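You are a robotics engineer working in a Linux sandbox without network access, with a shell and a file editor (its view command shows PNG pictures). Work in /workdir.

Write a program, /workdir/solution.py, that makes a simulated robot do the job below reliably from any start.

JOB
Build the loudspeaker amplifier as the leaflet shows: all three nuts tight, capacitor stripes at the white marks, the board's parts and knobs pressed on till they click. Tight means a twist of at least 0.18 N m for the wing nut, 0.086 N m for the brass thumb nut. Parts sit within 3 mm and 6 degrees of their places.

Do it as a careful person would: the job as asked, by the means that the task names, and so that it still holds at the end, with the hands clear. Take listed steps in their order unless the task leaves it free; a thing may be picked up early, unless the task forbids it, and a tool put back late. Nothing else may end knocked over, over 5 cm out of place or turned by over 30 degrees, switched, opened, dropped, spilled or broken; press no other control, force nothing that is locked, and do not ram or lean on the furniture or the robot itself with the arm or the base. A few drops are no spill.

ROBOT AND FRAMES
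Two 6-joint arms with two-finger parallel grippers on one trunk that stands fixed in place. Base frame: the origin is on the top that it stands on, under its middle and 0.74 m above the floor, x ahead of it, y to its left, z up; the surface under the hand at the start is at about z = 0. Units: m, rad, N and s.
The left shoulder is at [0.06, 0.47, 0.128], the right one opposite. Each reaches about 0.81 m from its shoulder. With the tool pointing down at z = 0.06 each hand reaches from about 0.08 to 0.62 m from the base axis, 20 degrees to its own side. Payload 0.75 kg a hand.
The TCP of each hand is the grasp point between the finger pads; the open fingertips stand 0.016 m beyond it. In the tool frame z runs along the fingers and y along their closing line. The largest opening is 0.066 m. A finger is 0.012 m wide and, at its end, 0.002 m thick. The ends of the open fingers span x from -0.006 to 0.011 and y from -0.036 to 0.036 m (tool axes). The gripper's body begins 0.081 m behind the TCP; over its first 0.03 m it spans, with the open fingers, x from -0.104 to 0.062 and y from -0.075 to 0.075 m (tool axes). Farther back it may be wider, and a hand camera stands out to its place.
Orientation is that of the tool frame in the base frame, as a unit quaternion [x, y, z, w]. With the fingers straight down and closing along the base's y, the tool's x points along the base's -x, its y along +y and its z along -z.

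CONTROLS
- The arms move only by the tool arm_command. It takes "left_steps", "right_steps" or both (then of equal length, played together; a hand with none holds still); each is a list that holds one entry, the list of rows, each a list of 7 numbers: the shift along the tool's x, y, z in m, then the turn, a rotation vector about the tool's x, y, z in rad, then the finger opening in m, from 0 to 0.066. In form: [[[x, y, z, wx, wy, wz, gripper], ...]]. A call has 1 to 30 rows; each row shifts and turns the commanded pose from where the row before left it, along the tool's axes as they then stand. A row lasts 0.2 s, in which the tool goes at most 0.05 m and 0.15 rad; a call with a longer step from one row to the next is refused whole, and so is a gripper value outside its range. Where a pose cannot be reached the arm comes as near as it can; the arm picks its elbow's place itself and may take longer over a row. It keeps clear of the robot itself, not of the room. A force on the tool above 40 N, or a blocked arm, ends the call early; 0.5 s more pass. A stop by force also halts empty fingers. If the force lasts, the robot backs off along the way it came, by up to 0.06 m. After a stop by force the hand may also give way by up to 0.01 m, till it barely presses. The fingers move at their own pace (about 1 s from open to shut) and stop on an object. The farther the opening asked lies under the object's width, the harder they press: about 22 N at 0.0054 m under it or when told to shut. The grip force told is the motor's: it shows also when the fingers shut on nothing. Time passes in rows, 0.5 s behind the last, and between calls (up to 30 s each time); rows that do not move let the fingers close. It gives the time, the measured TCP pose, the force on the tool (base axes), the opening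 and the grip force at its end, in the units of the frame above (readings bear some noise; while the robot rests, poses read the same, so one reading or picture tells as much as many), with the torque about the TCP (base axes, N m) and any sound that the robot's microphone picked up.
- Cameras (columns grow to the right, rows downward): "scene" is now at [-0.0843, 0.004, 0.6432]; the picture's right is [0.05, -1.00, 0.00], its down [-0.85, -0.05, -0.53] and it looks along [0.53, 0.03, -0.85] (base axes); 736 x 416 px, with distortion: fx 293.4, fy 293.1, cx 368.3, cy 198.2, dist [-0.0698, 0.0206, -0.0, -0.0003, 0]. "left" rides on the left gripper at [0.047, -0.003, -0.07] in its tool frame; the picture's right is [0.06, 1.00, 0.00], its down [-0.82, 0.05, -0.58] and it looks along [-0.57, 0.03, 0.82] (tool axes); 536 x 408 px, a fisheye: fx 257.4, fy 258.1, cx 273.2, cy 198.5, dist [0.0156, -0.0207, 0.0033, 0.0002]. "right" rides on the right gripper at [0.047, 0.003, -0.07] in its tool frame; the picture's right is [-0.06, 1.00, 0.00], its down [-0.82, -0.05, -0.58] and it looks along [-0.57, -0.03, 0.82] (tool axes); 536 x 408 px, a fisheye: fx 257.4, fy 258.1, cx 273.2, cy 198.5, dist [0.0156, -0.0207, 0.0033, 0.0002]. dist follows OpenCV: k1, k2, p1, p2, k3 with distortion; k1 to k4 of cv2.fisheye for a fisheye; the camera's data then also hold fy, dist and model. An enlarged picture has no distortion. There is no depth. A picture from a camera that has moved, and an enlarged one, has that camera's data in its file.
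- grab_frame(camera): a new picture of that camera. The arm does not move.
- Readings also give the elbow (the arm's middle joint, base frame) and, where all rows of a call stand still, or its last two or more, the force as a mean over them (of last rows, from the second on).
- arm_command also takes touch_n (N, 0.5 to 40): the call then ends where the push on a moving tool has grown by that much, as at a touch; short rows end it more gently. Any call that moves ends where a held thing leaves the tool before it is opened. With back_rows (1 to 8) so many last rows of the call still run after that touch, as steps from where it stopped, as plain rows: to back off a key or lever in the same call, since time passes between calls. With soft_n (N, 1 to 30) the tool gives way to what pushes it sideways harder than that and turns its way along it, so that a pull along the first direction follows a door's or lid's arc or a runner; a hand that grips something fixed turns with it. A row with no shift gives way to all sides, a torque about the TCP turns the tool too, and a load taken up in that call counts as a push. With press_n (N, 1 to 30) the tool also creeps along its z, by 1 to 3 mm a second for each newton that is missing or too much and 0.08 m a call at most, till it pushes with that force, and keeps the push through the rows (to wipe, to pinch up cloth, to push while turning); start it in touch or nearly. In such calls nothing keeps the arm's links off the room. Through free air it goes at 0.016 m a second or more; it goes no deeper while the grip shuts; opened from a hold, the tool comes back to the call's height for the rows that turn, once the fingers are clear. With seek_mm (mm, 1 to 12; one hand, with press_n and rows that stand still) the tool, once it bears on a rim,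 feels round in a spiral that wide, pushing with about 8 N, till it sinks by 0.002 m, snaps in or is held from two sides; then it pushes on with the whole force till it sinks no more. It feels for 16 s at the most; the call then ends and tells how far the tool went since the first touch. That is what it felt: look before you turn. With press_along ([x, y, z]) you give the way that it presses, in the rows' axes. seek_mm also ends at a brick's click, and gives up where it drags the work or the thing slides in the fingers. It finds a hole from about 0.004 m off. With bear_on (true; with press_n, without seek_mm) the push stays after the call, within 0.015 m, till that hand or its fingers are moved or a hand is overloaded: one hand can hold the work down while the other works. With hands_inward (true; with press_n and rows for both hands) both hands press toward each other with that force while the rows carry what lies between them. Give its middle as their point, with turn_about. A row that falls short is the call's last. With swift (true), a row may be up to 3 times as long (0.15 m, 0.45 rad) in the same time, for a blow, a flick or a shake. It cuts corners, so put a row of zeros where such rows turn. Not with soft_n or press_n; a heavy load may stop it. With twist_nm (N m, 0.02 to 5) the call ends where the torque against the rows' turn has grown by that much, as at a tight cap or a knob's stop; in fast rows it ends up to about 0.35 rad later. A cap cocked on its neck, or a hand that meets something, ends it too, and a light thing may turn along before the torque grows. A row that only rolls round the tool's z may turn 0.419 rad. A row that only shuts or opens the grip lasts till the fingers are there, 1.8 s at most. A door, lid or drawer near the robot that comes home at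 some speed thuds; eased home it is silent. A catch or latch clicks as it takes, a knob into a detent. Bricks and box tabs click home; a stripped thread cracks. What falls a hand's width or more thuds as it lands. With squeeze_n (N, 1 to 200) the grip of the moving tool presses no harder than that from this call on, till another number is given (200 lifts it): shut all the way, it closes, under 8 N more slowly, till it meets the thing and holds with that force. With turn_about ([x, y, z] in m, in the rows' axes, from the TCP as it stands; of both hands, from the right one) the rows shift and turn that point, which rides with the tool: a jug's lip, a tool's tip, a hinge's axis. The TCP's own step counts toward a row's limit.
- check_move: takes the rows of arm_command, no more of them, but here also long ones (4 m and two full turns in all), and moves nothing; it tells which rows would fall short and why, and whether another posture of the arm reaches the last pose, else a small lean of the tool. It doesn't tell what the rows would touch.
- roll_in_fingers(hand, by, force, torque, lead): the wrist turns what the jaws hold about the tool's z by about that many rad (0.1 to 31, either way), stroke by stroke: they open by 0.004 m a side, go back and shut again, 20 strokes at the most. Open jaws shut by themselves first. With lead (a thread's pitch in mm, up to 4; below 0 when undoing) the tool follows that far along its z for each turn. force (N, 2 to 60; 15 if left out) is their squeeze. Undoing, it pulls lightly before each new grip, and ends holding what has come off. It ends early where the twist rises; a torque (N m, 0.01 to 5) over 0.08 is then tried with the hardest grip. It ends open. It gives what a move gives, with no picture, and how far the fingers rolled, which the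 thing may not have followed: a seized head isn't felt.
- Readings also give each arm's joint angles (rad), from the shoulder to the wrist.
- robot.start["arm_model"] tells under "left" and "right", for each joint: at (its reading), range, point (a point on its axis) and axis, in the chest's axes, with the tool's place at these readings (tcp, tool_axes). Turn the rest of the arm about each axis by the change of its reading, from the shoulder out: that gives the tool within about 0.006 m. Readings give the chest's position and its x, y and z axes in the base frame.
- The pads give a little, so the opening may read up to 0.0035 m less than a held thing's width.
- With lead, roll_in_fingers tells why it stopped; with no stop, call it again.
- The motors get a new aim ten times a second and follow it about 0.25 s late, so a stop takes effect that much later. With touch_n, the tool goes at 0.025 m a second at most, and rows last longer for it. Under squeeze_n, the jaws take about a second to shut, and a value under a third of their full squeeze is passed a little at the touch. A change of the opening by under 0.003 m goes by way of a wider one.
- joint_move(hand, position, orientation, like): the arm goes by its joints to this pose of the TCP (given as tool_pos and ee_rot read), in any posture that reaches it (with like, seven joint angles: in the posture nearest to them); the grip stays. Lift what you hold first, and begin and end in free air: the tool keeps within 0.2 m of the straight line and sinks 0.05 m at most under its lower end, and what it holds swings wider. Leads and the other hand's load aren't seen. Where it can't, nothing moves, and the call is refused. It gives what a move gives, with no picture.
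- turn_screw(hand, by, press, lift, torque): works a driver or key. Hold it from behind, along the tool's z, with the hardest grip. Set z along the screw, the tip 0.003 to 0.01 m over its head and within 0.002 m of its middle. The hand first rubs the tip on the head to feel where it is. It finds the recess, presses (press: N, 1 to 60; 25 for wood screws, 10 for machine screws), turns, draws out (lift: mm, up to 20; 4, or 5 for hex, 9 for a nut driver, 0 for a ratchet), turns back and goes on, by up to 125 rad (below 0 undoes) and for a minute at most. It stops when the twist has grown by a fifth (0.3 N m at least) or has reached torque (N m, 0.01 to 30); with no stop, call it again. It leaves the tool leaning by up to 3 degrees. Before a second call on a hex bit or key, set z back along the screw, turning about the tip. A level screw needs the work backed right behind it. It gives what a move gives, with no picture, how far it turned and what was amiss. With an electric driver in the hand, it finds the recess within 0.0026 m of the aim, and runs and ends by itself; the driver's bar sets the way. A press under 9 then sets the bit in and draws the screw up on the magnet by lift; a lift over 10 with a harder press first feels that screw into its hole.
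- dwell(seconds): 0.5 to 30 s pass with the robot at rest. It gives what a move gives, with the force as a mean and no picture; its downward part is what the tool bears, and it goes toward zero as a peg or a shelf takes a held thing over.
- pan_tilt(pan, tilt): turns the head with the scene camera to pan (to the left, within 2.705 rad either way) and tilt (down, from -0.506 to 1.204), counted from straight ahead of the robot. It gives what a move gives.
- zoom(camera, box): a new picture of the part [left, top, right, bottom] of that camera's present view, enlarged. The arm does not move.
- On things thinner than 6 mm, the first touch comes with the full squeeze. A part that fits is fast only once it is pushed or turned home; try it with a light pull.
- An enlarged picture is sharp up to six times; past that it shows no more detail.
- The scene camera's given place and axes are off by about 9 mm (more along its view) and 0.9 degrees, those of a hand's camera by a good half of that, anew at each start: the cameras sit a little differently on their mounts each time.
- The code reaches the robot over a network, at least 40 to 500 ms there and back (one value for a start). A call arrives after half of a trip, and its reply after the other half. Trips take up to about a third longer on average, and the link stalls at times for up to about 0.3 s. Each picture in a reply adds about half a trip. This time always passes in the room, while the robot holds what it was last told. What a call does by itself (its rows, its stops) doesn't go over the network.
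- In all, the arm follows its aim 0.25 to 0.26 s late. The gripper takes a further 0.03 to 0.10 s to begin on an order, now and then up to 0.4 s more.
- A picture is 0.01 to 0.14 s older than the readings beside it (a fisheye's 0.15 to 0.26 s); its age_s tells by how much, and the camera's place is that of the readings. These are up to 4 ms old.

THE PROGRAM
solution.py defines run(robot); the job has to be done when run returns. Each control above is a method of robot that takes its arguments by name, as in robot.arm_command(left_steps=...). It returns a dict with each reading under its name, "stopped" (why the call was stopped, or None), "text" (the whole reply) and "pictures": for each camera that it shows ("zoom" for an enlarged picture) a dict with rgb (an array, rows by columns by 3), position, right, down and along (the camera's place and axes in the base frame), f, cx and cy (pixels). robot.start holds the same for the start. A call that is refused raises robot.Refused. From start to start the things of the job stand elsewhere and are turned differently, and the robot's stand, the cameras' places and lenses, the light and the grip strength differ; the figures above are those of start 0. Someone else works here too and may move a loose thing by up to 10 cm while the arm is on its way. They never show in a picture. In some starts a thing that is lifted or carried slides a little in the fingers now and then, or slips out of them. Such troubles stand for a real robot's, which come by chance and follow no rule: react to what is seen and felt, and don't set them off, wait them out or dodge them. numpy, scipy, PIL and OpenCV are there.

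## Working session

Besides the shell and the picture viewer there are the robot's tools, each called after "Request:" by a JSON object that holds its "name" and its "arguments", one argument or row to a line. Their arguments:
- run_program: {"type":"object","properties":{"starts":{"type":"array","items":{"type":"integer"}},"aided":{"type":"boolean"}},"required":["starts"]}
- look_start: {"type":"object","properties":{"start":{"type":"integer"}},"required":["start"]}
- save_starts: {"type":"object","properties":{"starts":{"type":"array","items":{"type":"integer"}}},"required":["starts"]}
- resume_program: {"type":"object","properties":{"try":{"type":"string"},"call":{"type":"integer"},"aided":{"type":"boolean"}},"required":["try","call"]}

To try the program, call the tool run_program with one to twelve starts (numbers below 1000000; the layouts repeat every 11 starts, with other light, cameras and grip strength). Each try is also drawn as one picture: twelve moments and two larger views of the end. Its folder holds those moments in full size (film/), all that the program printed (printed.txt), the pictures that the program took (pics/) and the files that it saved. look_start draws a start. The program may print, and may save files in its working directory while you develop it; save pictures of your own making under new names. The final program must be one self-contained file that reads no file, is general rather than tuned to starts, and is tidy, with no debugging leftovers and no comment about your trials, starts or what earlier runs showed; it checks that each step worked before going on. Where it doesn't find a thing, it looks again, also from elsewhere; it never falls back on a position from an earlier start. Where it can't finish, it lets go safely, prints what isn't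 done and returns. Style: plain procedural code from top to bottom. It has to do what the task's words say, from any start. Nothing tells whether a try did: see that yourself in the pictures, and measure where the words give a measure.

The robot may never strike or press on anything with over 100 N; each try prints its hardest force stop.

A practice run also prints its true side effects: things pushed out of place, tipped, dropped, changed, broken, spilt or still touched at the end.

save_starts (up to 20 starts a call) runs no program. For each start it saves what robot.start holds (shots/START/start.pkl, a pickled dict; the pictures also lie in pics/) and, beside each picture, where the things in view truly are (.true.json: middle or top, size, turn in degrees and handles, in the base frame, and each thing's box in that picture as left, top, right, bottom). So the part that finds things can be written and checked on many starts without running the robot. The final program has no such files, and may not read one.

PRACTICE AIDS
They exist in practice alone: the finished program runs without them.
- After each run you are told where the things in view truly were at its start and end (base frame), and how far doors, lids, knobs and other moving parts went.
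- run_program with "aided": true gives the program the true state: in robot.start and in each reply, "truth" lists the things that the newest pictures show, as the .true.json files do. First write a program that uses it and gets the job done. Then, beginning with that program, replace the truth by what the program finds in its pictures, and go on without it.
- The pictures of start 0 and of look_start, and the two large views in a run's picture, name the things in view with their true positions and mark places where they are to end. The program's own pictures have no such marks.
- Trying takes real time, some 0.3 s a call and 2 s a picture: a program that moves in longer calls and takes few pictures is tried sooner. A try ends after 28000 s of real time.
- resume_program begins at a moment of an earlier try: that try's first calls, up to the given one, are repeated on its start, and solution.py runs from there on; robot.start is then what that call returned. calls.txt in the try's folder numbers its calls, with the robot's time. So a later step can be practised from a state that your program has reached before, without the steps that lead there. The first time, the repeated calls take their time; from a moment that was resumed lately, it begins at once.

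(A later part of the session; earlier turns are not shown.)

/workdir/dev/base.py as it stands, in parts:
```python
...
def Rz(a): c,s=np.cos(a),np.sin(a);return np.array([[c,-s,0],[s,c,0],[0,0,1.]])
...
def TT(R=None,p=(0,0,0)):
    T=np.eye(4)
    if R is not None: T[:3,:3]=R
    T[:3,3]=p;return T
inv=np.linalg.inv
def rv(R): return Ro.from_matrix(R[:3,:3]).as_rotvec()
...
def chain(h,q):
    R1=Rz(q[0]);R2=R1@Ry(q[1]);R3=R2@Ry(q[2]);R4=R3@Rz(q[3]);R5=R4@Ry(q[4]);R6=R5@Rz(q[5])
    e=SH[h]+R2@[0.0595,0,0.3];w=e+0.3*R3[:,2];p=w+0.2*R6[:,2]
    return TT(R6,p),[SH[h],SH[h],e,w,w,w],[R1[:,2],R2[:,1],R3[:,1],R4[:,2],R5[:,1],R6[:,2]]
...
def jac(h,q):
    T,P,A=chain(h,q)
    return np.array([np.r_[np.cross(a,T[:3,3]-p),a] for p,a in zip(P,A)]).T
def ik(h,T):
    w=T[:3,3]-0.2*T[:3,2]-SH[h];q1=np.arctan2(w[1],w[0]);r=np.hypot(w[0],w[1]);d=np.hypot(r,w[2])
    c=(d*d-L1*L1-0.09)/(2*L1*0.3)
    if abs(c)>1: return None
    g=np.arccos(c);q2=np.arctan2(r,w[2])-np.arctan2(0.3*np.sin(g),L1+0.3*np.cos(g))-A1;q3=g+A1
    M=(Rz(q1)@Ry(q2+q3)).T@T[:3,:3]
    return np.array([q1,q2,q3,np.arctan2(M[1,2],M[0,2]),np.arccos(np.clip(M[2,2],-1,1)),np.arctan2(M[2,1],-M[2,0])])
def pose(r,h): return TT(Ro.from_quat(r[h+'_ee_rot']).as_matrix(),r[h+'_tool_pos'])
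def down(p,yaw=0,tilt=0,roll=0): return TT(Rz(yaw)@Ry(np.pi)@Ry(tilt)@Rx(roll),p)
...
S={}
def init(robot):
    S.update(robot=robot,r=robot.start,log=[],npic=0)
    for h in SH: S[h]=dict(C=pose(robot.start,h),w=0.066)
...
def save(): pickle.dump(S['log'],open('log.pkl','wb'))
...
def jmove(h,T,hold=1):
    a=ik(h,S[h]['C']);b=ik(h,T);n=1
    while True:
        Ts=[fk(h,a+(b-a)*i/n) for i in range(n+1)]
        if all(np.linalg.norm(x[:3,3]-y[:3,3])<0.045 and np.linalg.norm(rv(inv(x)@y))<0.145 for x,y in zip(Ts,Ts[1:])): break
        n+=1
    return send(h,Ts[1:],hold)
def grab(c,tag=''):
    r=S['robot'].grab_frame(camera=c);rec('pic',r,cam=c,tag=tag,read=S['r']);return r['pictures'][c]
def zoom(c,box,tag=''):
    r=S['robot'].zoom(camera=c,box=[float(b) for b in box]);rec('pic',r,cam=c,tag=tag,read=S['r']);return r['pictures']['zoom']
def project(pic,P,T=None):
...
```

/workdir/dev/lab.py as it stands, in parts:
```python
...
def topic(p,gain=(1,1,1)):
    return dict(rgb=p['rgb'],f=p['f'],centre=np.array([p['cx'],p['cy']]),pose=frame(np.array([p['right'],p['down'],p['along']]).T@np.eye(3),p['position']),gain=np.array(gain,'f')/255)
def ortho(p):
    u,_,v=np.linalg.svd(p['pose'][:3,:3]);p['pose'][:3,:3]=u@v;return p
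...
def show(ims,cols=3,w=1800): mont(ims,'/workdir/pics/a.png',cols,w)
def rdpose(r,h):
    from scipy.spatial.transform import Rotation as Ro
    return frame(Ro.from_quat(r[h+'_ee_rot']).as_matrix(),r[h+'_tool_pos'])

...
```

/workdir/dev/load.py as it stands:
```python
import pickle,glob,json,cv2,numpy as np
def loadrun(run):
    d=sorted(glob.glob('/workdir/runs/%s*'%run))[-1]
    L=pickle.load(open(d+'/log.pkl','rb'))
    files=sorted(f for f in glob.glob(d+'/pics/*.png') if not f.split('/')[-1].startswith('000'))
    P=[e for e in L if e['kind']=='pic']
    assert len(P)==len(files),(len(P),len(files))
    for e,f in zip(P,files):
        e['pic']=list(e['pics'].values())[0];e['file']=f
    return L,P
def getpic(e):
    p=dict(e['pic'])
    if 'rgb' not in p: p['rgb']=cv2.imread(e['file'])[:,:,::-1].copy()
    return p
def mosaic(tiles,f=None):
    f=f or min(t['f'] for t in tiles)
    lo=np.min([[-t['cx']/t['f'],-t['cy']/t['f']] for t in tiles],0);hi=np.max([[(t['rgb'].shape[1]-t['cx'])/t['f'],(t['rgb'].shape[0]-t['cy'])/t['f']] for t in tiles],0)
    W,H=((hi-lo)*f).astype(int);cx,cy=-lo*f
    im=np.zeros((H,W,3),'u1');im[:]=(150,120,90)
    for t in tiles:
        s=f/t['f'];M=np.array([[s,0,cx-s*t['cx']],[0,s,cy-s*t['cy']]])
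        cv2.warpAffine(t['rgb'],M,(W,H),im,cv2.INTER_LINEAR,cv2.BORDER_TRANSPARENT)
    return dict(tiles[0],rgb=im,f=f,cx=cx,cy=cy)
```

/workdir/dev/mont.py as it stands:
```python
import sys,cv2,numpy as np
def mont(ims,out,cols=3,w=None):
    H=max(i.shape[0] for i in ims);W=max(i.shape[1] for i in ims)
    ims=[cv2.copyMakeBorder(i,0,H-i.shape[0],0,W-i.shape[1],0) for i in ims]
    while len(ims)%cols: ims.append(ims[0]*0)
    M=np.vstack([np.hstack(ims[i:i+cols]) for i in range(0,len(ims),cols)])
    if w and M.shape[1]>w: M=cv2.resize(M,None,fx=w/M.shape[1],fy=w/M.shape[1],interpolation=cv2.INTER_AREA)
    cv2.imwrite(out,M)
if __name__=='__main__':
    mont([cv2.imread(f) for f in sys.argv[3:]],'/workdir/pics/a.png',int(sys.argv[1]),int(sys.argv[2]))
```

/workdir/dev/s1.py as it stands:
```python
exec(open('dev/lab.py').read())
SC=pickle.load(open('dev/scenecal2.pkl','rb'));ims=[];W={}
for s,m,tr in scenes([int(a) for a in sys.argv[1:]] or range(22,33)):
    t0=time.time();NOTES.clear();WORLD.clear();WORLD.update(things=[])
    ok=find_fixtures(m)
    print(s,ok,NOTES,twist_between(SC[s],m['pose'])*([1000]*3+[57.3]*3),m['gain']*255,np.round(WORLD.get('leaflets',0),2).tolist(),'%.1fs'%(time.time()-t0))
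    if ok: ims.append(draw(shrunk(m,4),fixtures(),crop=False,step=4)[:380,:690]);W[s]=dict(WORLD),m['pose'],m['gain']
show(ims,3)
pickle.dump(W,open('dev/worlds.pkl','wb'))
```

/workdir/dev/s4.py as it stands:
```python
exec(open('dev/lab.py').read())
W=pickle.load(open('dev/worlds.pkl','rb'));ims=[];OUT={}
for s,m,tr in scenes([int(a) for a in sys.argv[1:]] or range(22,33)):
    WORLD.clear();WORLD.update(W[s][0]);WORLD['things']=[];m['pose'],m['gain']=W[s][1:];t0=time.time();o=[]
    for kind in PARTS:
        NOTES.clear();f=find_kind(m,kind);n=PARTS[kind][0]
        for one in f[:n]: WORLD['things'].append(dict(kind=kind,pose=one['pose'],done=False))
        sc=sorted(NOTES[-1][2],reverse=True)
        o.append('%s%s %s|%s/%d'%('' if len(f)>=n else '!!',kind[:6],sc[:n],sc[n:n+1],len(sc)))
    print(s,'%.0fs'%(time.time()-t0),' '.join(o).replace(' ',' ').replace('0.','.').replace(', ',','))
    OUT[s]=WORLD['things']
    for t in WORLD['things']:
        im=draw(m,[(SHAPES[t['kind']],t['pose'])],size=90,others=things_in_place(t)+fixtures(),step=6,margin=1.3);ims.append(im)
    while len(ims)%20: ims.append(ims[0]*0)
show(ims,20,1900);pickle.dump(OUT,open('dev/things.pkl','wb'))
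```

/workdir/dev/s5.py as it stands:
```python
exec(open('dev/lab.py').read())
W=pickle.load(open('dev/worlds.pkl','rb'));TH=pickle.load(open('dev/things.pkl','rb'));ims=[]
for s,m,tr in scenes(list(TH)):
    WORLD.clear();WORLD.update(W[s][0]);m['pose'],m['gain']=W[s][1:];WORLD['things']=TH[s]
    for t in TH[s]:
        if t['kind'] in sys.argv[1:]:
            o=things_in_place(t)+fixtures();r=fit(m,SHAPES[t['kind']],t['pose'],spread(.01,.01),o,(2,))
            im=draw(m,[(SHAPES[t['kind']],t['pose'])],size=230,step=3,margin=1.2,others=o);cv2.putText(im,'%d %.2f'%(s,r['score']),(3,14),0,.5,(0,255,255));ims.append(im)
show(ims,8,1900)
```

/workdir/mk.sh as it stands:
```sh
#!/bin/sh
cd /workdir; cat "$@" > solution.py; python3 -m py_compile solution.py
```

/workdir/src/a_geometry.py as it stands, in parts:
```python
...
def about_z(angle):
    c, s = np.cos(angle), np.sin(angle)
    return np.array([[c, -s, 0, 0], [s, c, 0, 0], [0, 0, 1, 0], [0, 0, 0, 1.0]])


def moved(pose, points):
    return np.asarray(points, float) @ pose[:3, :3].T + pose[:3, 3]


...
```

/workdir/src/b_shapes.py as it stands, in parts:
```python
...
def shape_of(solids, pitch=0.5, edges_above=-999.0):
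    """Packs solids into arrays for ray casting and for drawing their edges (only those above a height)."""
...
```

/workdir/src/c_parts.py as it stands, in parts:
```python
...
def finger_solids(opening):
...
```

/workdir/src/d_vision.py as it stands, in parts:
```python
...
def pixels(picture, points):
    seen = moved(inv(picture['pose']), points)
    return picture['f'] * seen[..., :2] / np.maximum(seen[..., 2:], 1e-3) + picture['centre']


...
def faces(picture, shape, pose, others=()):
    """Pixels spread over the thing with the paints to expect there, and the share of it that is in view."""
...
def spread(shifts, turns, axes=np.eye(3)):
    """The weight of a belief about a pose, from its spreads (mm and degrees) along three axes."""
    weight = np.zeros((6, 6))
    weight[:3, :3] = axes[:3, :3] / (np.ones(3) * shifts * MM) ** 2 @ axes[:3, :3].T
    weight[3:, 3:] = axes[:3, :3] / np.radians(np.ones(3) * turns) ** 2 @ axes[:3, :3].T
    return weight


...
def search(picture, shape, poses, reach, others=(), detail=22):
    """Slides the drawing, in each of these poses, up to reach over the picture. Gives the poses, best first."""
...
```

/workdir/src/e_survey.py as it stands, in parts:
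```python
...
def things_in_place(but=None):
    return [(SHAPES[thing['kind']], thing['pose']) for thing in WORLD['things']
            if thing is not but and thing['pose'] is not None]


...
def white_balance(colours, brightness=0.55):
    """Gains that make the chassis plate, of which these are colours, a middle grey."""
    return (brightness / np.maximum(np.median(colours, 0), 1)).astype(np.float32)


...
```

View /workdir/pics/a.png

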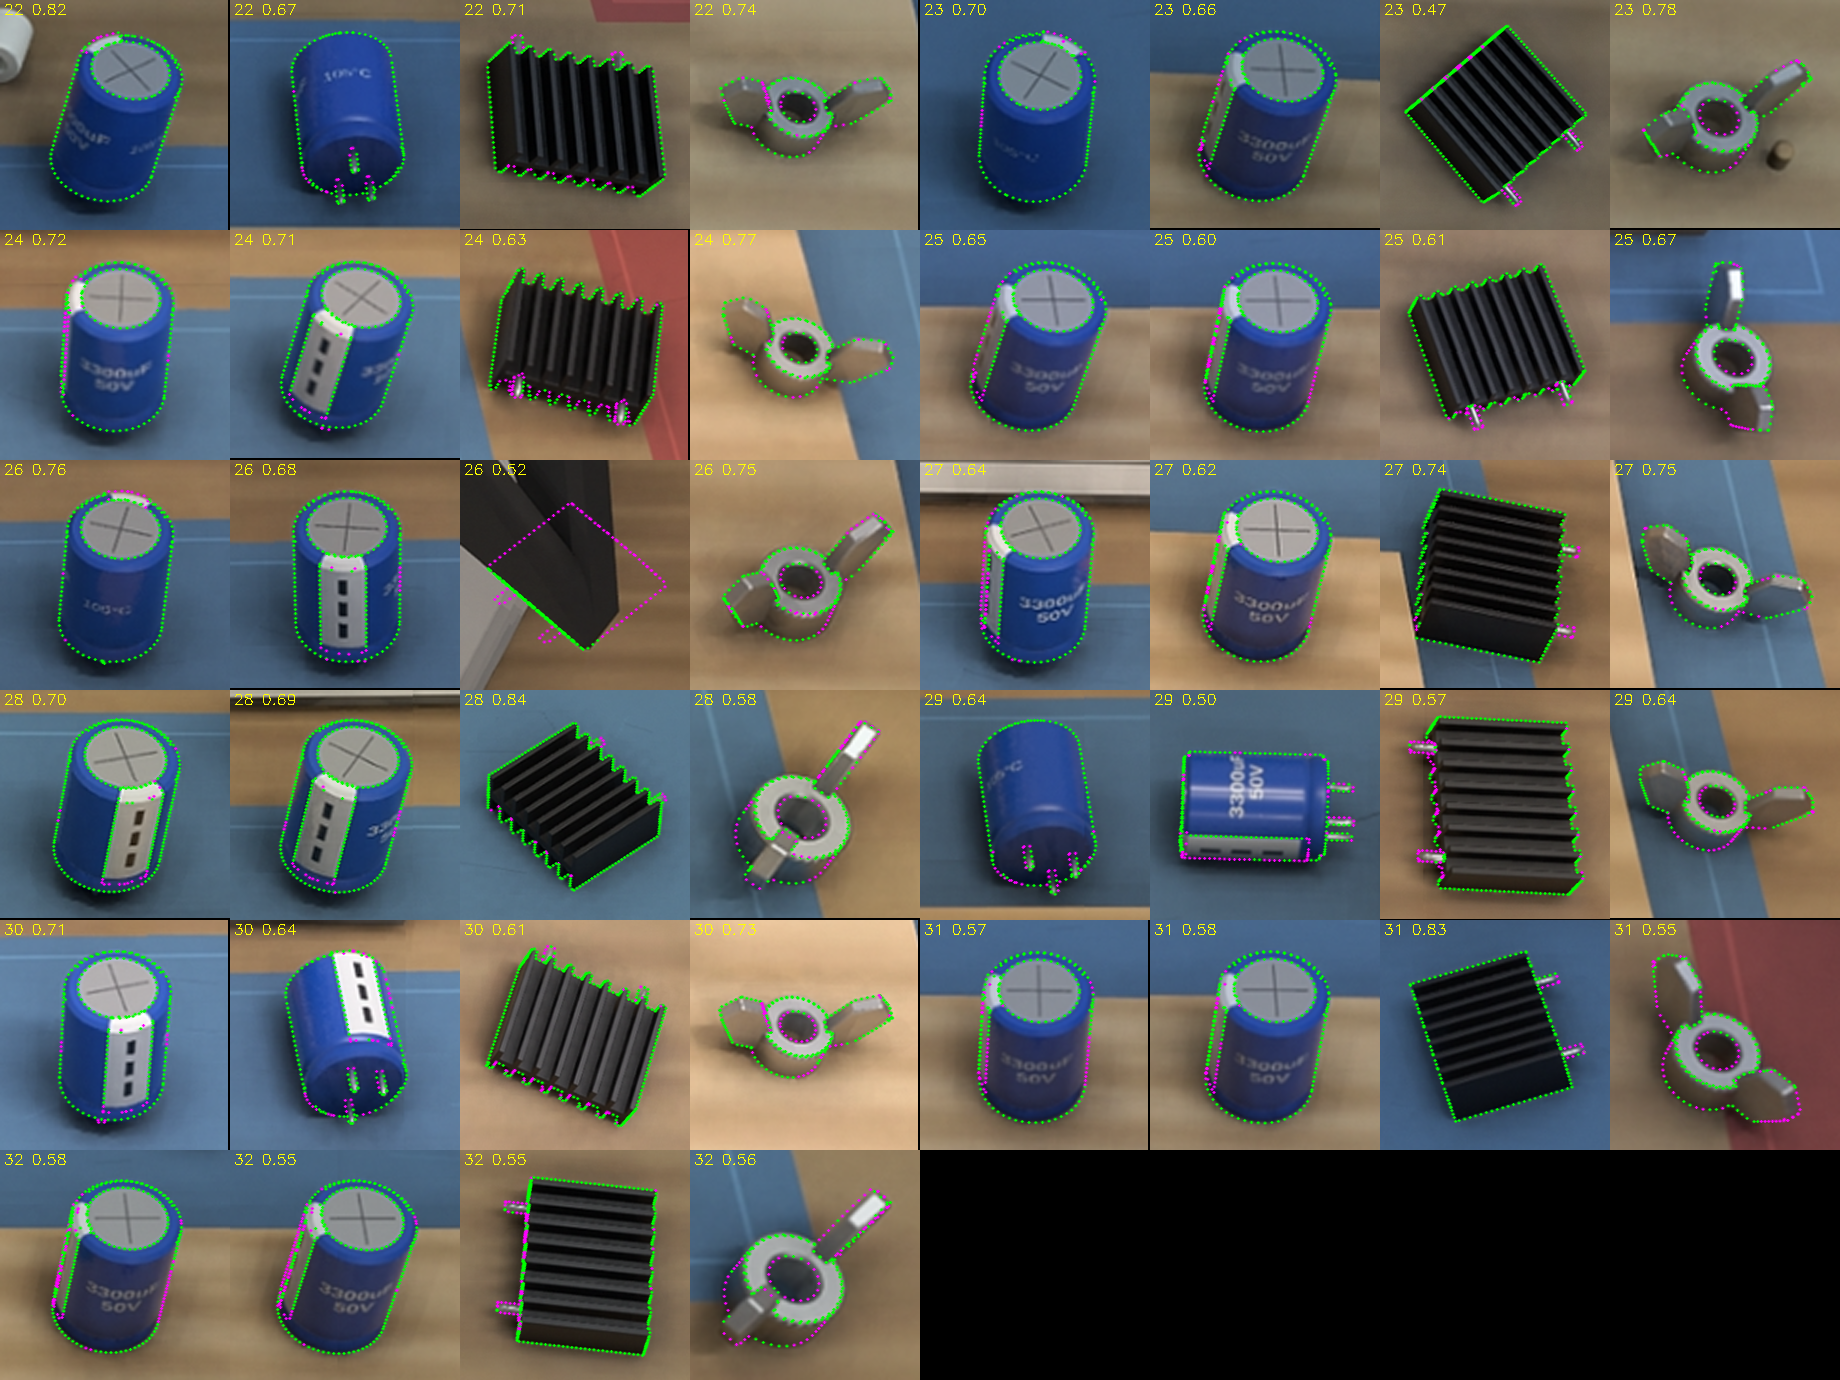

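```bash
cd /workdir
cat > dev/k1.py <<'EOF'
exec(open('dev/lab.py').read())
W=pickle.load(open('dev/worlds.pkl','rb'));TH=pickle.load(open('dev/things.pkl','rb'));MO=pickle.load(open('dev/mounts.pkl','rb'))
FI=shape_of(finger_solids(0.066),0.5,-20);OUT={};ims=[]
for s in [int(a) for a in sys.argv[1:]] or range(22,33):
    WORLD.clear();WORLD.update(W[s][0]);WORLD['things']=TH[s];L,P=loadrun('010_start%d'%s);t0=time.time()
    for h in('left','right'):
        o=[];gain=None
        for e in P:
            if e['tag']!='cal' or e['cam']!=h: continue
            p=ortho(topic(getpic(e)));T=rdpose(e['read'],h);p['pose']=T@MO[s,h]
            if gain is None:
                spot,paint,_=faces(p,SHAPES['chassis'],WORLD['chassis'],[(FI,T)]);c,r=np.round(spot[paint==PAINT['grey']]).astype(int).T
                if len(c)>20: gain=white_balance(p['rgb'][r,c])
            p['gain']=W[s][2] if gain is None else gain
            oth=[(FI,T)]+things_in_place()
            # bench seen from the camera: origin at the camera's focus
            best=dict(score=0)
            ch=WORLD['chassis'];c=search(p,SHAPES['chassis'],[ch@about_z(a) for a in(-.06,-.03,0,.03,.06)],0.04,oth,50)
            for start in [np.eye(4)]+[x@inv(ch) for x in c[:1]]:
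                q=dict(p,pose=inv(start)@p['pose']);oth[0]=(FI,inv(start)@T)
                bel=spread(15,3);A=np.eye(6);x,y,z=-ch[:3,3];A[:3,3:]=-np.array([[0,-z,y],[z,0,-x],[-y,x,0]]);A=inv(A);bel=A.T@bel@A
                r=fit(q,WORLD['bench'],np.eye(4),bel,oth,spans=(16,12,9,7,5))
                q['pose']=inv(r['pose'])@q['pose'];oth[0]=(FI,q['pose']@inv(MO[s,h]))
                r=fit(q,WORLD['bench'],np.eye(4),bel,oth,spans=(4,3,2))
                if r['score']>best['score']: best=dict(r,cam=inv(r['pose'])@q['pose'])
            if best['score']>0: o.append(dict(read=T,true=best['cam']@inv(MO[s,h]),weight=best['weight'],score=best['score'],count=best['count']))
        OUT[s,h]=o;print(s,h,' '.join('%d'%(v['score']*100) for v in o),'%.0fs'%(time.time()-t0),flush=True)
pickle.dump(OUT,open('dev/calviews.pkl','wb'))
EOF
python3 dev/k1.py
```

```text
22 left 86 68 61 42 54 64 68 70 66 75 60 68 64 59 63 74 12s
22 right 63 57 63 57 69 72 67 74 66 73 72 71 73 65 74 69 24s
23 left 40 70 33 74 73 60 60 67 68 76 60 57 64 73 70 73 10s
23 right 47 72 71 66 71 69 62 77 71 69 69 69 72 77 79 80 23s
24 left 58 64 75 67 70 65 68 68 62 80 71 52 70 61 55 58 10s
24 right 80 66 70 61 63 72 69 57 68 74 75 70 70 75 75 81 23s
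25 left 77 82 71 85 77 76 77 72 66 68 68 82 72 70 74 78 10s
25 right 73 62 65 66 75 69 65 80 66 65 73 72 70 63 76 77 24s
26 left 70 73 68 78 71 60 63 32 47 86 69 69 70 52 50 38 12s
26 right 79 64 71 71 73 72 67 66 75 69 71 73 66 77 78 76 26s
27 left 76 76 60 71 74 69 73 62 71 61 61 75 63 66 67 67 11s
27 right 70 66 71 60 64 62 65 63 70 67 74 64 78 74 71 70 23s
28 left 55 68 66 80 49 68 74 60 50 70 75 60 72 72 68 76 11s
28 right 71 74 81 69 66 76 65 65 73 69 68 75 74 69 71 69 23s
29 left 83 71 69 44 74 68 68 70 60 63 71 72 64 59 60 65 11s
29 right 64 63 70 66 70 68 64 73 78 71 61 65 68 75 72 72 24s
30 left 83 81 65 80 76 84 74 76 68 77 4 73 79 74 81 66 10s
30 right 75 81 80 72 69 74 58 59 64 64 74 72 66 77 79 65 27s
31 left 77 64 72 72 31 53 72 67 14 71 63 70 65 71 73 73 10s
31 right 80 61 65 73 74 67 75 72 68 67 72 74 74 72 74 71 23s
32 left 72 79 59 61 67 73 70 74 68 68 68 72 60 70 68 67 10s
32 right 66 75 71 69 71 75 66 73 70 72 70 71 71 73 69 80 23s
```

```bash
cd /workdir && cat > dev/k2.py <<'EOF'
exec(open('dev/base.py').read())
from scipy.linalg import block_diag
D=pickle.load(open('dev/calviews.pkl','rb'))
def hat(p): return np.array([[0,-p[2],p[1]],[p[2],0,-p[0]],[-p[1],p[0],0]])
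def grav(h,q):
    T,P,A=chain(h,q);w=P[3];e=P[2];s=P[0]
    M=[(1,0.79,s+0.7*(e-s)),(2,0.32,e+0.35*(w-e)),(3,0.41,e+0.85*(w-e)),(4,0.115,w+0.047*T[:3,2]),(5,0.42+0.1,(T@[-0.034,0,-0.105,1])[:3]),(5,0.18,(T@[0,0,-0.05,1])[:3])]
    return np.array([sum(np.cross(c-P[i],[0,0,-9.81*m])@A[i] for j,m,c in M if j>=i) for i in range(6)])
def cols(h,q):
    T,P,A=chain(h,q);J=jac(h,q);g=grav(h,q);R=T[:3,:3]
    C={'base':(np.eye(6)[:,:3],[.012,.012,.002]),'off':(J,[.02]*6),'flex':((J*g)[:,1:],[.005,.01,.03,.03,.05]),'play':((J*np.tanh(g/.02))[:,3:],[.01]*3),
       'tool':(block_diag(R,R),[.001]*3+[.004]*3),'tilt':(np.array([np.r_[np.cross(a,T[:3,3]-P[0]),a] for a in np.eye(3)[:2]]).T,[.002]*2),
       'len':(np.array([np.r_[v/np.linalg.norm(v),0,0,0] for v in(P[2]-P[0],P[3]-P[2])]).T,[.002]*2),
       'scale':(J*(q-[0,.3,1.2,0,1.6,0]),[.005]*6),'sin':(np.c_[J*np.sin(q),J*np.cos(q)],[.005]*12),'sin2':(np.c_[J*np.sin(2*q),J*np.cos(2*q)],[.005]*12)}
    return C
DATA={}
for (s,h),V in D.items():
    o=[]
    for v in V:
        if v['score']<0.55 or v['count']<60: continue
        q=ik(h,v['read']);p=v['read'][:3,3];A=np.eye(6);A[:3,3:]=-hat(p)
        cov=A@inv(v['weight']+np.eye(6)*1)@A.T*4+np.diag([.0004]*3+[.001]*3)**2
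        o.append((cols(h,q),np.r_[v['true'][:3,3]-p,rv(v['true'][:3,:3]@v['read'][:3,:3].T)],cov,q))
    DATA[s,h]=o
def test(keys,pr=False):
    E=[];X=[];ev=0
    for k,o in DATA.items():
        sd=np.concatenate([o[0][0][n][1] for n in keys]);Hs=[np.hstack([c[0][n][0] for n in keys]) for c in o]
        I=[H.T@inv(c[2])@H for H,c in zip(Hs,o)];b=[H.T@inv(c[2])@c[1] for H,c in zip(Hs,o)];A=np.diag(1/sd**2)+sum(I);X.append(np.linalg.solve(A,sum(b)))
        for i,c in enumerate(o): E.append(c[1]-Hs[i]@np.linalg.solve(A-I[i],sum(b)-b[i]))
    E=np.array(E)*([1000]*3+[57.3]*3);print(keys,'LOO med',(np.median(abs(E),0)*1.48).round(2),'p95',np.percentile(abs(E),95,axis=0).round(2))
    if pr:
        X=np.array(X);i=0
        for n in keys:
            m=len(o[0][0][n][1]);print('  ',n,'mean',(X[:,i:i+m].mean(0)*1000).round(1),'sd',(X[:,i:i+m].std(0)*1000).round(1));i+=m
    return np.array(X)
if __name__=='__main__':
    test(['base','off']);test(['base','off','flex']);test(['base','off','flex','tool']);test(['base','off','flex','tool','play'],1)
    test(['base','off','flex','tool','play','tilt','len']);test(['base','off','flex','tool','play','scale']);test(['base','off','flex','tool','play','sin'],1);test(['base','off','flex','tool','play','sin','sin2','tilt','len'],1)
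EOF
python3 dev/k2.py
```

```text
['base', 'off'] LOO med [1.18 0.91 1.03 0.3  0.29 0.14] p95 [2.27 2.63 2.45 0.72 0.6  0.3 ]
['base', 'off', 'flex'] LOO med [1.21 0.9  0.97 0.29 0.29 0.15] p95 [2.58 2.63 2.49 0.72 0.68 0.31]
['base', 'off', 'flex', 'tool'] LOO med [0.99 0.87 0.97 0.25 0.23 0.13] p95 [2.44 2.59 2.31 0.77 0.7  0.28]
['base', 'off', 'flex', 'tool', 'play'] LOO med [0.98 0.87 0.95 0.25 0.23 0.14] p95 [2.38 2.57 2.35 0.8  0.71 0.28]
   base mean [-0.2  2.2 -0.8] sd [9.2 5.8 1.6]
   off mean [  2.8   2.3  -5.9 -11.2  -5.6   5.3] sd [10.4  5.8 14.  33.  21.2 40.4]
   flex mean [-0.3  1.2 -0.  -2.6  5.2] sd [ 0.4  3.1  4.4  7.  34.9]
   tool mean [ 0.5  0.2 -0.2  0.2 -1.7  0.2] sd [0.7 0.5 1.5 2.5 2.5 1.6]
   play mean [ 0.3 -1.2 -0.2] sd [1.7 2.5 1.8]
['base', 'off', 'flex', 'tool', 'play', 'tilt', 'len'] LOO med [0.86 0.81 0.89 0.22 0.23 0.14] p95 [2.64 2.54 2.28 0.71 0.71 0.28]
['base', 'off', 'flex', 'tool', 'play', 'scale'] LOO med [0.99 0.9  0.98 0.24 0.24 0.15] p95 [2.58 2.56 2.36 0.8  0.71 0.3 ]
['base', 'off', 'flex', 'tool', 'play', 'sin'] LOO med [0.93 0.92 0.94 0.24 0.24 0.14] p95 [2.65 2.54 2.36 0.78 0.72 0.32]
   base mean [-0.3  2.4 -0.7] sd [9.2 5.6 1.8]
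   off mean [  2.7   1.9  -6.5 -12.4  -6.1   5. ] sd [10.5  5.7 10.3 32.8 19.3 40.3]
   flex mean [-0.1  1.4 -0.2 -1.3  2.2] sd [ 0.6  3.2  5.9  7.4 37.9]
   tool mean [ 0.5  0.2 -0.2  0.3 -1.7  0.2] sd [0.7 0.5 1.4 2.4 2.3 1.6]
   play mean [ 0.3 -1.1  0.1] sd [1.9 2.5 1.7]
   sin mean [ 0.2 -0.1 -0.2 -0.3  0.2 -0.3 -0.4  0.1 -1.2  1.3 -1.2 -0.5] sd [2.4 1.3 3.1 3.3 2.1 1.3 3.6 2.2 2.1 3.1 2.5 1.6]
['base', 'off', 'flex', 'tool', 'play', 'sin', 'sin2', 'tilt', 'len'] LOO med [0.88 0.87 0.9  0.22 0.24 0.16] p95 [2.86 2.49 2.21 0.75 0.72 0.33]
   base mean [-0.4  2.1 -0.5] sd [8.7 5.7 1.8]
   off mean [  2.3   1.4  -6.1 -12.2  -6.1   5.3] sd [11.1  8.4  9.8 31.2 19.4 40.4]
   flex mean [ 0.   1.   0.3 -1.4 -1. ] sd [ 0.9  3.5  9.   5.3 39.1]
   tool mean [ 0.6  0.2 -0.3  0.3 -1.8  0.2] sd [0.5 0.5 1.  2.5 1.7 1.6]
   play mean [ 0.2 -0.9  0.1] sd [1.3 2.5 2. ]
   sin mean [ 0.2 -0.1 -0.2 -0.1 -0.1 -0.3  0.1  0.1 -0.6 -0.1 -0.4 -0.2] sd [0.9 1.1 0.8 1.3 1.  1.4 1.1 0.9 1.5 1.2 1.1 1.9]
   sin2 mean [ 1.3 -0.5 -0.8 -0.1 -0.5  0.2 -0.4  0.2 -0.1  1.3 -0.6  0.1] sd [3.9 2.2 1.2 1.9 1.7 0.9 2.  2.5 1.2 1.9 2.3 1.2]
   tilt mean [ 0.8 -0.1] sd [1.9 3.5]
   len mean [-0.3  0. ] sd [0.9 2. ]
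```

```bash
cd /workdir
cat > dev/e7.py <<'EOF'
def run(robot):
    init(robot)
    jmove('right',down([0.30,-0.41,0.26],0.2))
    S['r']=robot.pan_tilt(pan=0.0,tilt=0.8)
    sc=grab('scene','scene')
    h='left';c=np.array([0.27,0.06,0.33]);v=c-np.array(sc['position']);v/=np.linalg.norm(v)
    z=np.array([0,-1.,0]);z-=v*(z@v);z/=np.linalg.norm(z)
    def shot(T,tag):
        jmove(h,T,hold=3);p=project(sc,(T@[0,0,-0.1,1])[:3])[0];zoom('scene',[p[0]-160,p[1]-90,p[0]+160,p[1]+90],tag)
    for tag,x in(('x-',v),('y',np.cross(z,v)),('x+',-v)):
        R=np.c_[x,np.cross(z,x),z];T=TT(R,c+0.1*z);q=ik(h,T);print(tag,q)
        if abs(q[5])<2.9: shot(T,tag)
    S[h]['w']=0.01
    x=np.cross(v,z);shot(TT(np.c_[x,np.cross(z,x),z],c+0.1*z),'y2')
    jmove(h,down([0.30,0.3,0.26],0))
    jmove(h,down([0.28,0.15,0.2],0,0.0))
    zoom(h,[0,0,536,408],'post0')
    jmove(h,TT(Rz(0.5)@down([0,0,0],0,0.5)[:3,:3]@Rz(0),[0.26,0.14,0.2]))
    grab(h,'post1')
    jmove(h,TT(Rz(0.5)@down([0,0,0],0,0.3)[:3,:3]@Rz(2.9),[0.26,0.14,0.2]))
    grab(h,'post2')
    save()
EOF
./mk.sh dev/base.py dev/e7.py
```

```text
(no output)
```

Request:
{"name": "run_program", "arguments": {
  "starts": [1]
}}

```text
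start 1: the program ran to its end; ended at 45 s after 20 calls; force stops 0; side effects: none; picture: runs/011_start1/film.png
truly, at the start (base frame, m): amplifier chassis middle [0.202, 0.058, 0.028], turned -90.0 degrees; rubber pad middle [0.442, 0.38, 0.022], turned -102.0 degrees; ring transformer middle [0.343, 0.262, 0.023], turned -5.0 degrees; clamp disc middle [0.422, 0.286, 0.022], turned -102.0 degrees; green amplifier board middle [0.263, 0.37, 0.029], turned -102.0 degrees; white spacer middle [0.14, -0.149, 0.006], turned 107.0 degrees; white spacer middle [0.149, -0.179, 0.006], turned 82.0 degrees; white spacer middle [0.401, -0.352, 0.006], turned 174.0 degrees; white spacer middle [0.374, 0.051, 0.006], turned -20.0 degrees; wing nut middle [0.25, -0.236, 0.023], turned -67.0 degrees; brass thumb nut middle [0.085, 0.0, 0.007], turned 147.0 degrees; blue filter capacitor middle [0.368, -0.037, 0.018], turned 150.0 degrees; brass thumb nut middle [0.292, -0.19, 0.021], turned -92.0 degrees; blue filter capacitor middle [0.427, -0.194, 0.026], turned -92.0 degrees; black heat sink middle [0.071, -0.24, 0.007], turned 126.0 degrees; red tone card middle [0.383, -0.153, 0.025], turned -92.0 degrees
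truly, at the end (base frame, m): amplifier chassis middle [0.202, 0.058, 0.028], turned -90.0 degrees; rubber pad middle [0.442, 0.38, 0.022], turned -102.0 degrees; ring transformer middle [0.343, 0.262, 0.023], turned -5.0 degrees; clamp disc middle [0.422, 0.286, 0.022], turned -102.0 degrees; green amplifier board middle [0.263, 0.37, 0.029], turned -102.0 degrees; white spacer middle [0.14, -0.149, 0.006], turned 107.0 degrees; white spacer middle [0.149, -0.179, 0.006], turned 82.0 degrees; white spacer middle [0.401, -0.352, 0.006], turned 174.0 degrees; white spacer middle [0.374, 0.051, 0.006], turned -20.0 degrees; wing nut middle [0.25, -0.236, 0.023], turned -67.0 degrees; brass thumb nut middle [0.085, 0.0, 0.007], turned 147.0 degrees; blue filter capacitor middle [0.368, -0.037, 0.018], turned 150.0 degrees; brass thumb nut middle [0.292, -0.19, 0.021], turned -92.0 degrees; blue filter capacitor middle [0.427, -0.194, 0.026], turned -92.0 degrees; black heat sink middle [0.071, -0.24, 0.007], turned 126.0 degrees; red tone card middle [0.383, -0.153, 0.025], turned -92.0 degrees
x- [-0.9967  0.076   1.7782 -1.9086  0.5135  2.8033]
y [-0.9967  0.076   1.7782 -1.9086  0.5135 -1.9091]
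x+ [-0.9967  0.076   1.7782 -1.9086  0.5135 -0.3383]
```

```bash
cd /workdir && cat > dev/g1.py <<'EOF'
exec(open('dev/lab.py').read())
L,P=loadrun('011');ims=[]
for e in P[1:]:
    im=getpic(e)['rgb'][:,:,::-1].copy()
    if e['cam']=='scene':
        im=(255*(im/255.)**0.55).astype('u1')
        p=ortho(topic(getpic(e)));T=rdpose(e['read'],'left');ax=1 if e['tag'][0]=='x' else 0
        for z in range(-200,21,20):
            for a in range(-100,101,20):
                q=np.zeros(3);q[ax]=a;q[2]=z;u=pixels(p,moved(T,q*MM)).astype(int);cv2.circle(im,tuple(u.tolist()),2 if a and z%100 else 3,(0,255,255) if a>0 else (0,255,0) if a==0 else (255,128,0),-1)
    ims.append(im)
show(ims,2,1500)
EOF
python3 dev/g1.py
```

```text
(no output)
```

View /workdir/pics/a.png

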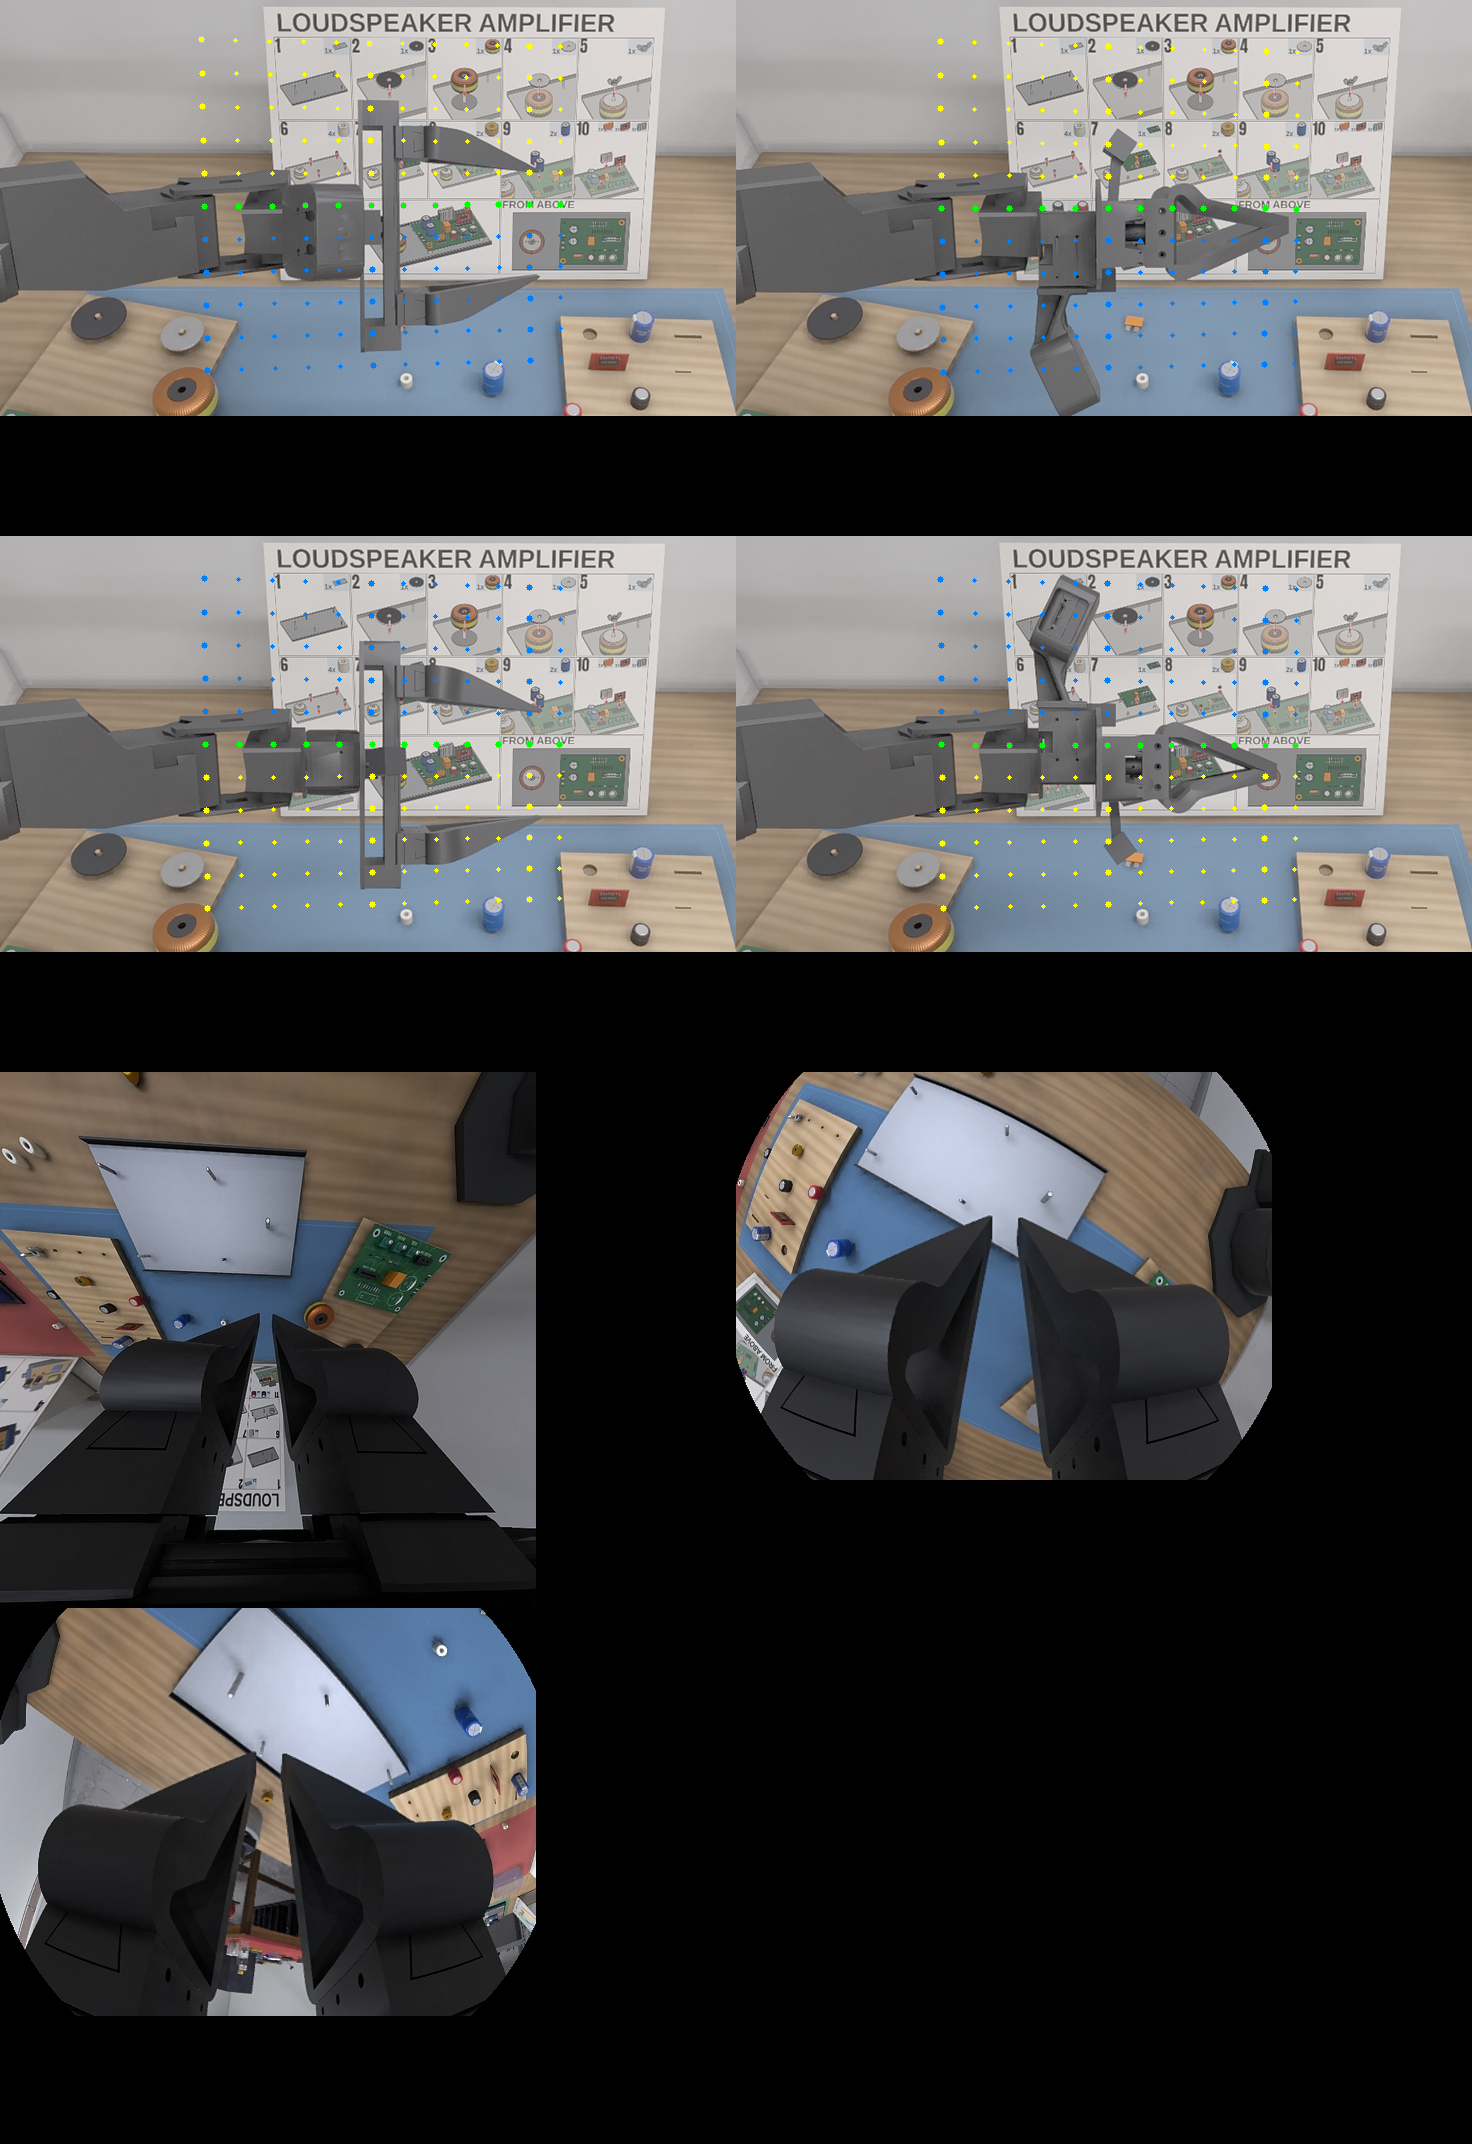

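```bash
cd /workdir
cat > dev/k3.py <<'EOF'
exec(open('dev/base.py').read())
import glob
X=[]
for s in range(22,33):
    L=pickle.load(open('runs/010_start%d/log.pkl'%s,'rb'));prev={}
    for e in L:
        if e['kind']!='move' or not e['Ts'] or len(e['Ts'])<2 or not e['hold']: continue
        h=e['hand'];a=ik(h,e['Ts'][-1]);b=ik(h,e['Ts'][0]);m=ik(h,pose(e,h))
        if m is None or e['stopped']: continue
        X.append((s,h=='left',*(a-b),*(a-m),*m))
X=np.array(X);d=X[:,2:8];lag=X[:,8:14]*1000;q=X[:,14:20]
r=0.3*np.sin(q[:,1])+.0595*np.cos(q[:,1])+.3*np.sin(q[:,1]+q[:,2])
for j in range(6):
    k=abs(d[:,j])>0.06;w=np.sign(d[k,j]);A=np.c_[w*0+1,w,r[k]-.4,w*(r[k]-.4)];c=np.linalg.lstsq(A,lag[k,j],rcond=None)[0]
    per=[np.linalg.lstsq(A[X[k,0]==s][:,:2],(lag[k,j]-A[:,2:]@c[2:])[X[k,0]==s],rcond=None)[0] for s in range(22,33)]
    print(j,k.sum(),'centre %.1f half %.1f centre/r %.1f half/r %.1f'%tuple(c),'res %.1f'%(lag[k,j]-A@c).std(),'half per start',np.array(per)[:,1].round(1))
print(np.percentile(r,[5,50,95]))
EOF
python3 dev/k3.py
```

```text
0 307 centre -0.7 half -0.0 centre/r 2.3 half/r 1.5 res 5.0 half per start [ 0.1 -1.7 -1.7 -0.5 -1.1 -0.2  0.4  1.9  1.8  1.4 -0.4]
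1 325 centre -6.1 half 12.4 centre/r -72.5 half/r 19.2 res 7.6 half per start [13.  14.3 11.4 11.6 14.4 12.1 13.7 11.1  9.5 12.9 12.6]
2 362 centre 0.8 half 6.8 centre/r 47.0 half/r -14.1 res 11.5 half per start [7.8 9.3 5.8 6.1 7.6 5.6 9.6 2.2 1.7 9.2 7.9]
3 301 centre 2.5 half 2.3 centre/r 12.6 half/r 7.8 res 7.2 half per start [2.3 1.5 2.8 1.4 1.6 2.4 2.4 2.1 1.2 5.  2.8]
4 325 centre -2.0 half 2.8 centre/r -28.5 half/r -5.3 res 6.3 half per start [2.6 3.7 2.8 2.9 1.7 2.4 4.2 1.2 2.2 3.7 2.2]
5 304 centre -1.6 half 2.2 centre/r 2.3 half/r -8.3 res 6.9 half per start [ 4.6  0.5  2.5  0.3  1.  -0.7  2.5  3.8  4.3  2.8  2.4]
[0.2468 0.4062 0.5509]
```

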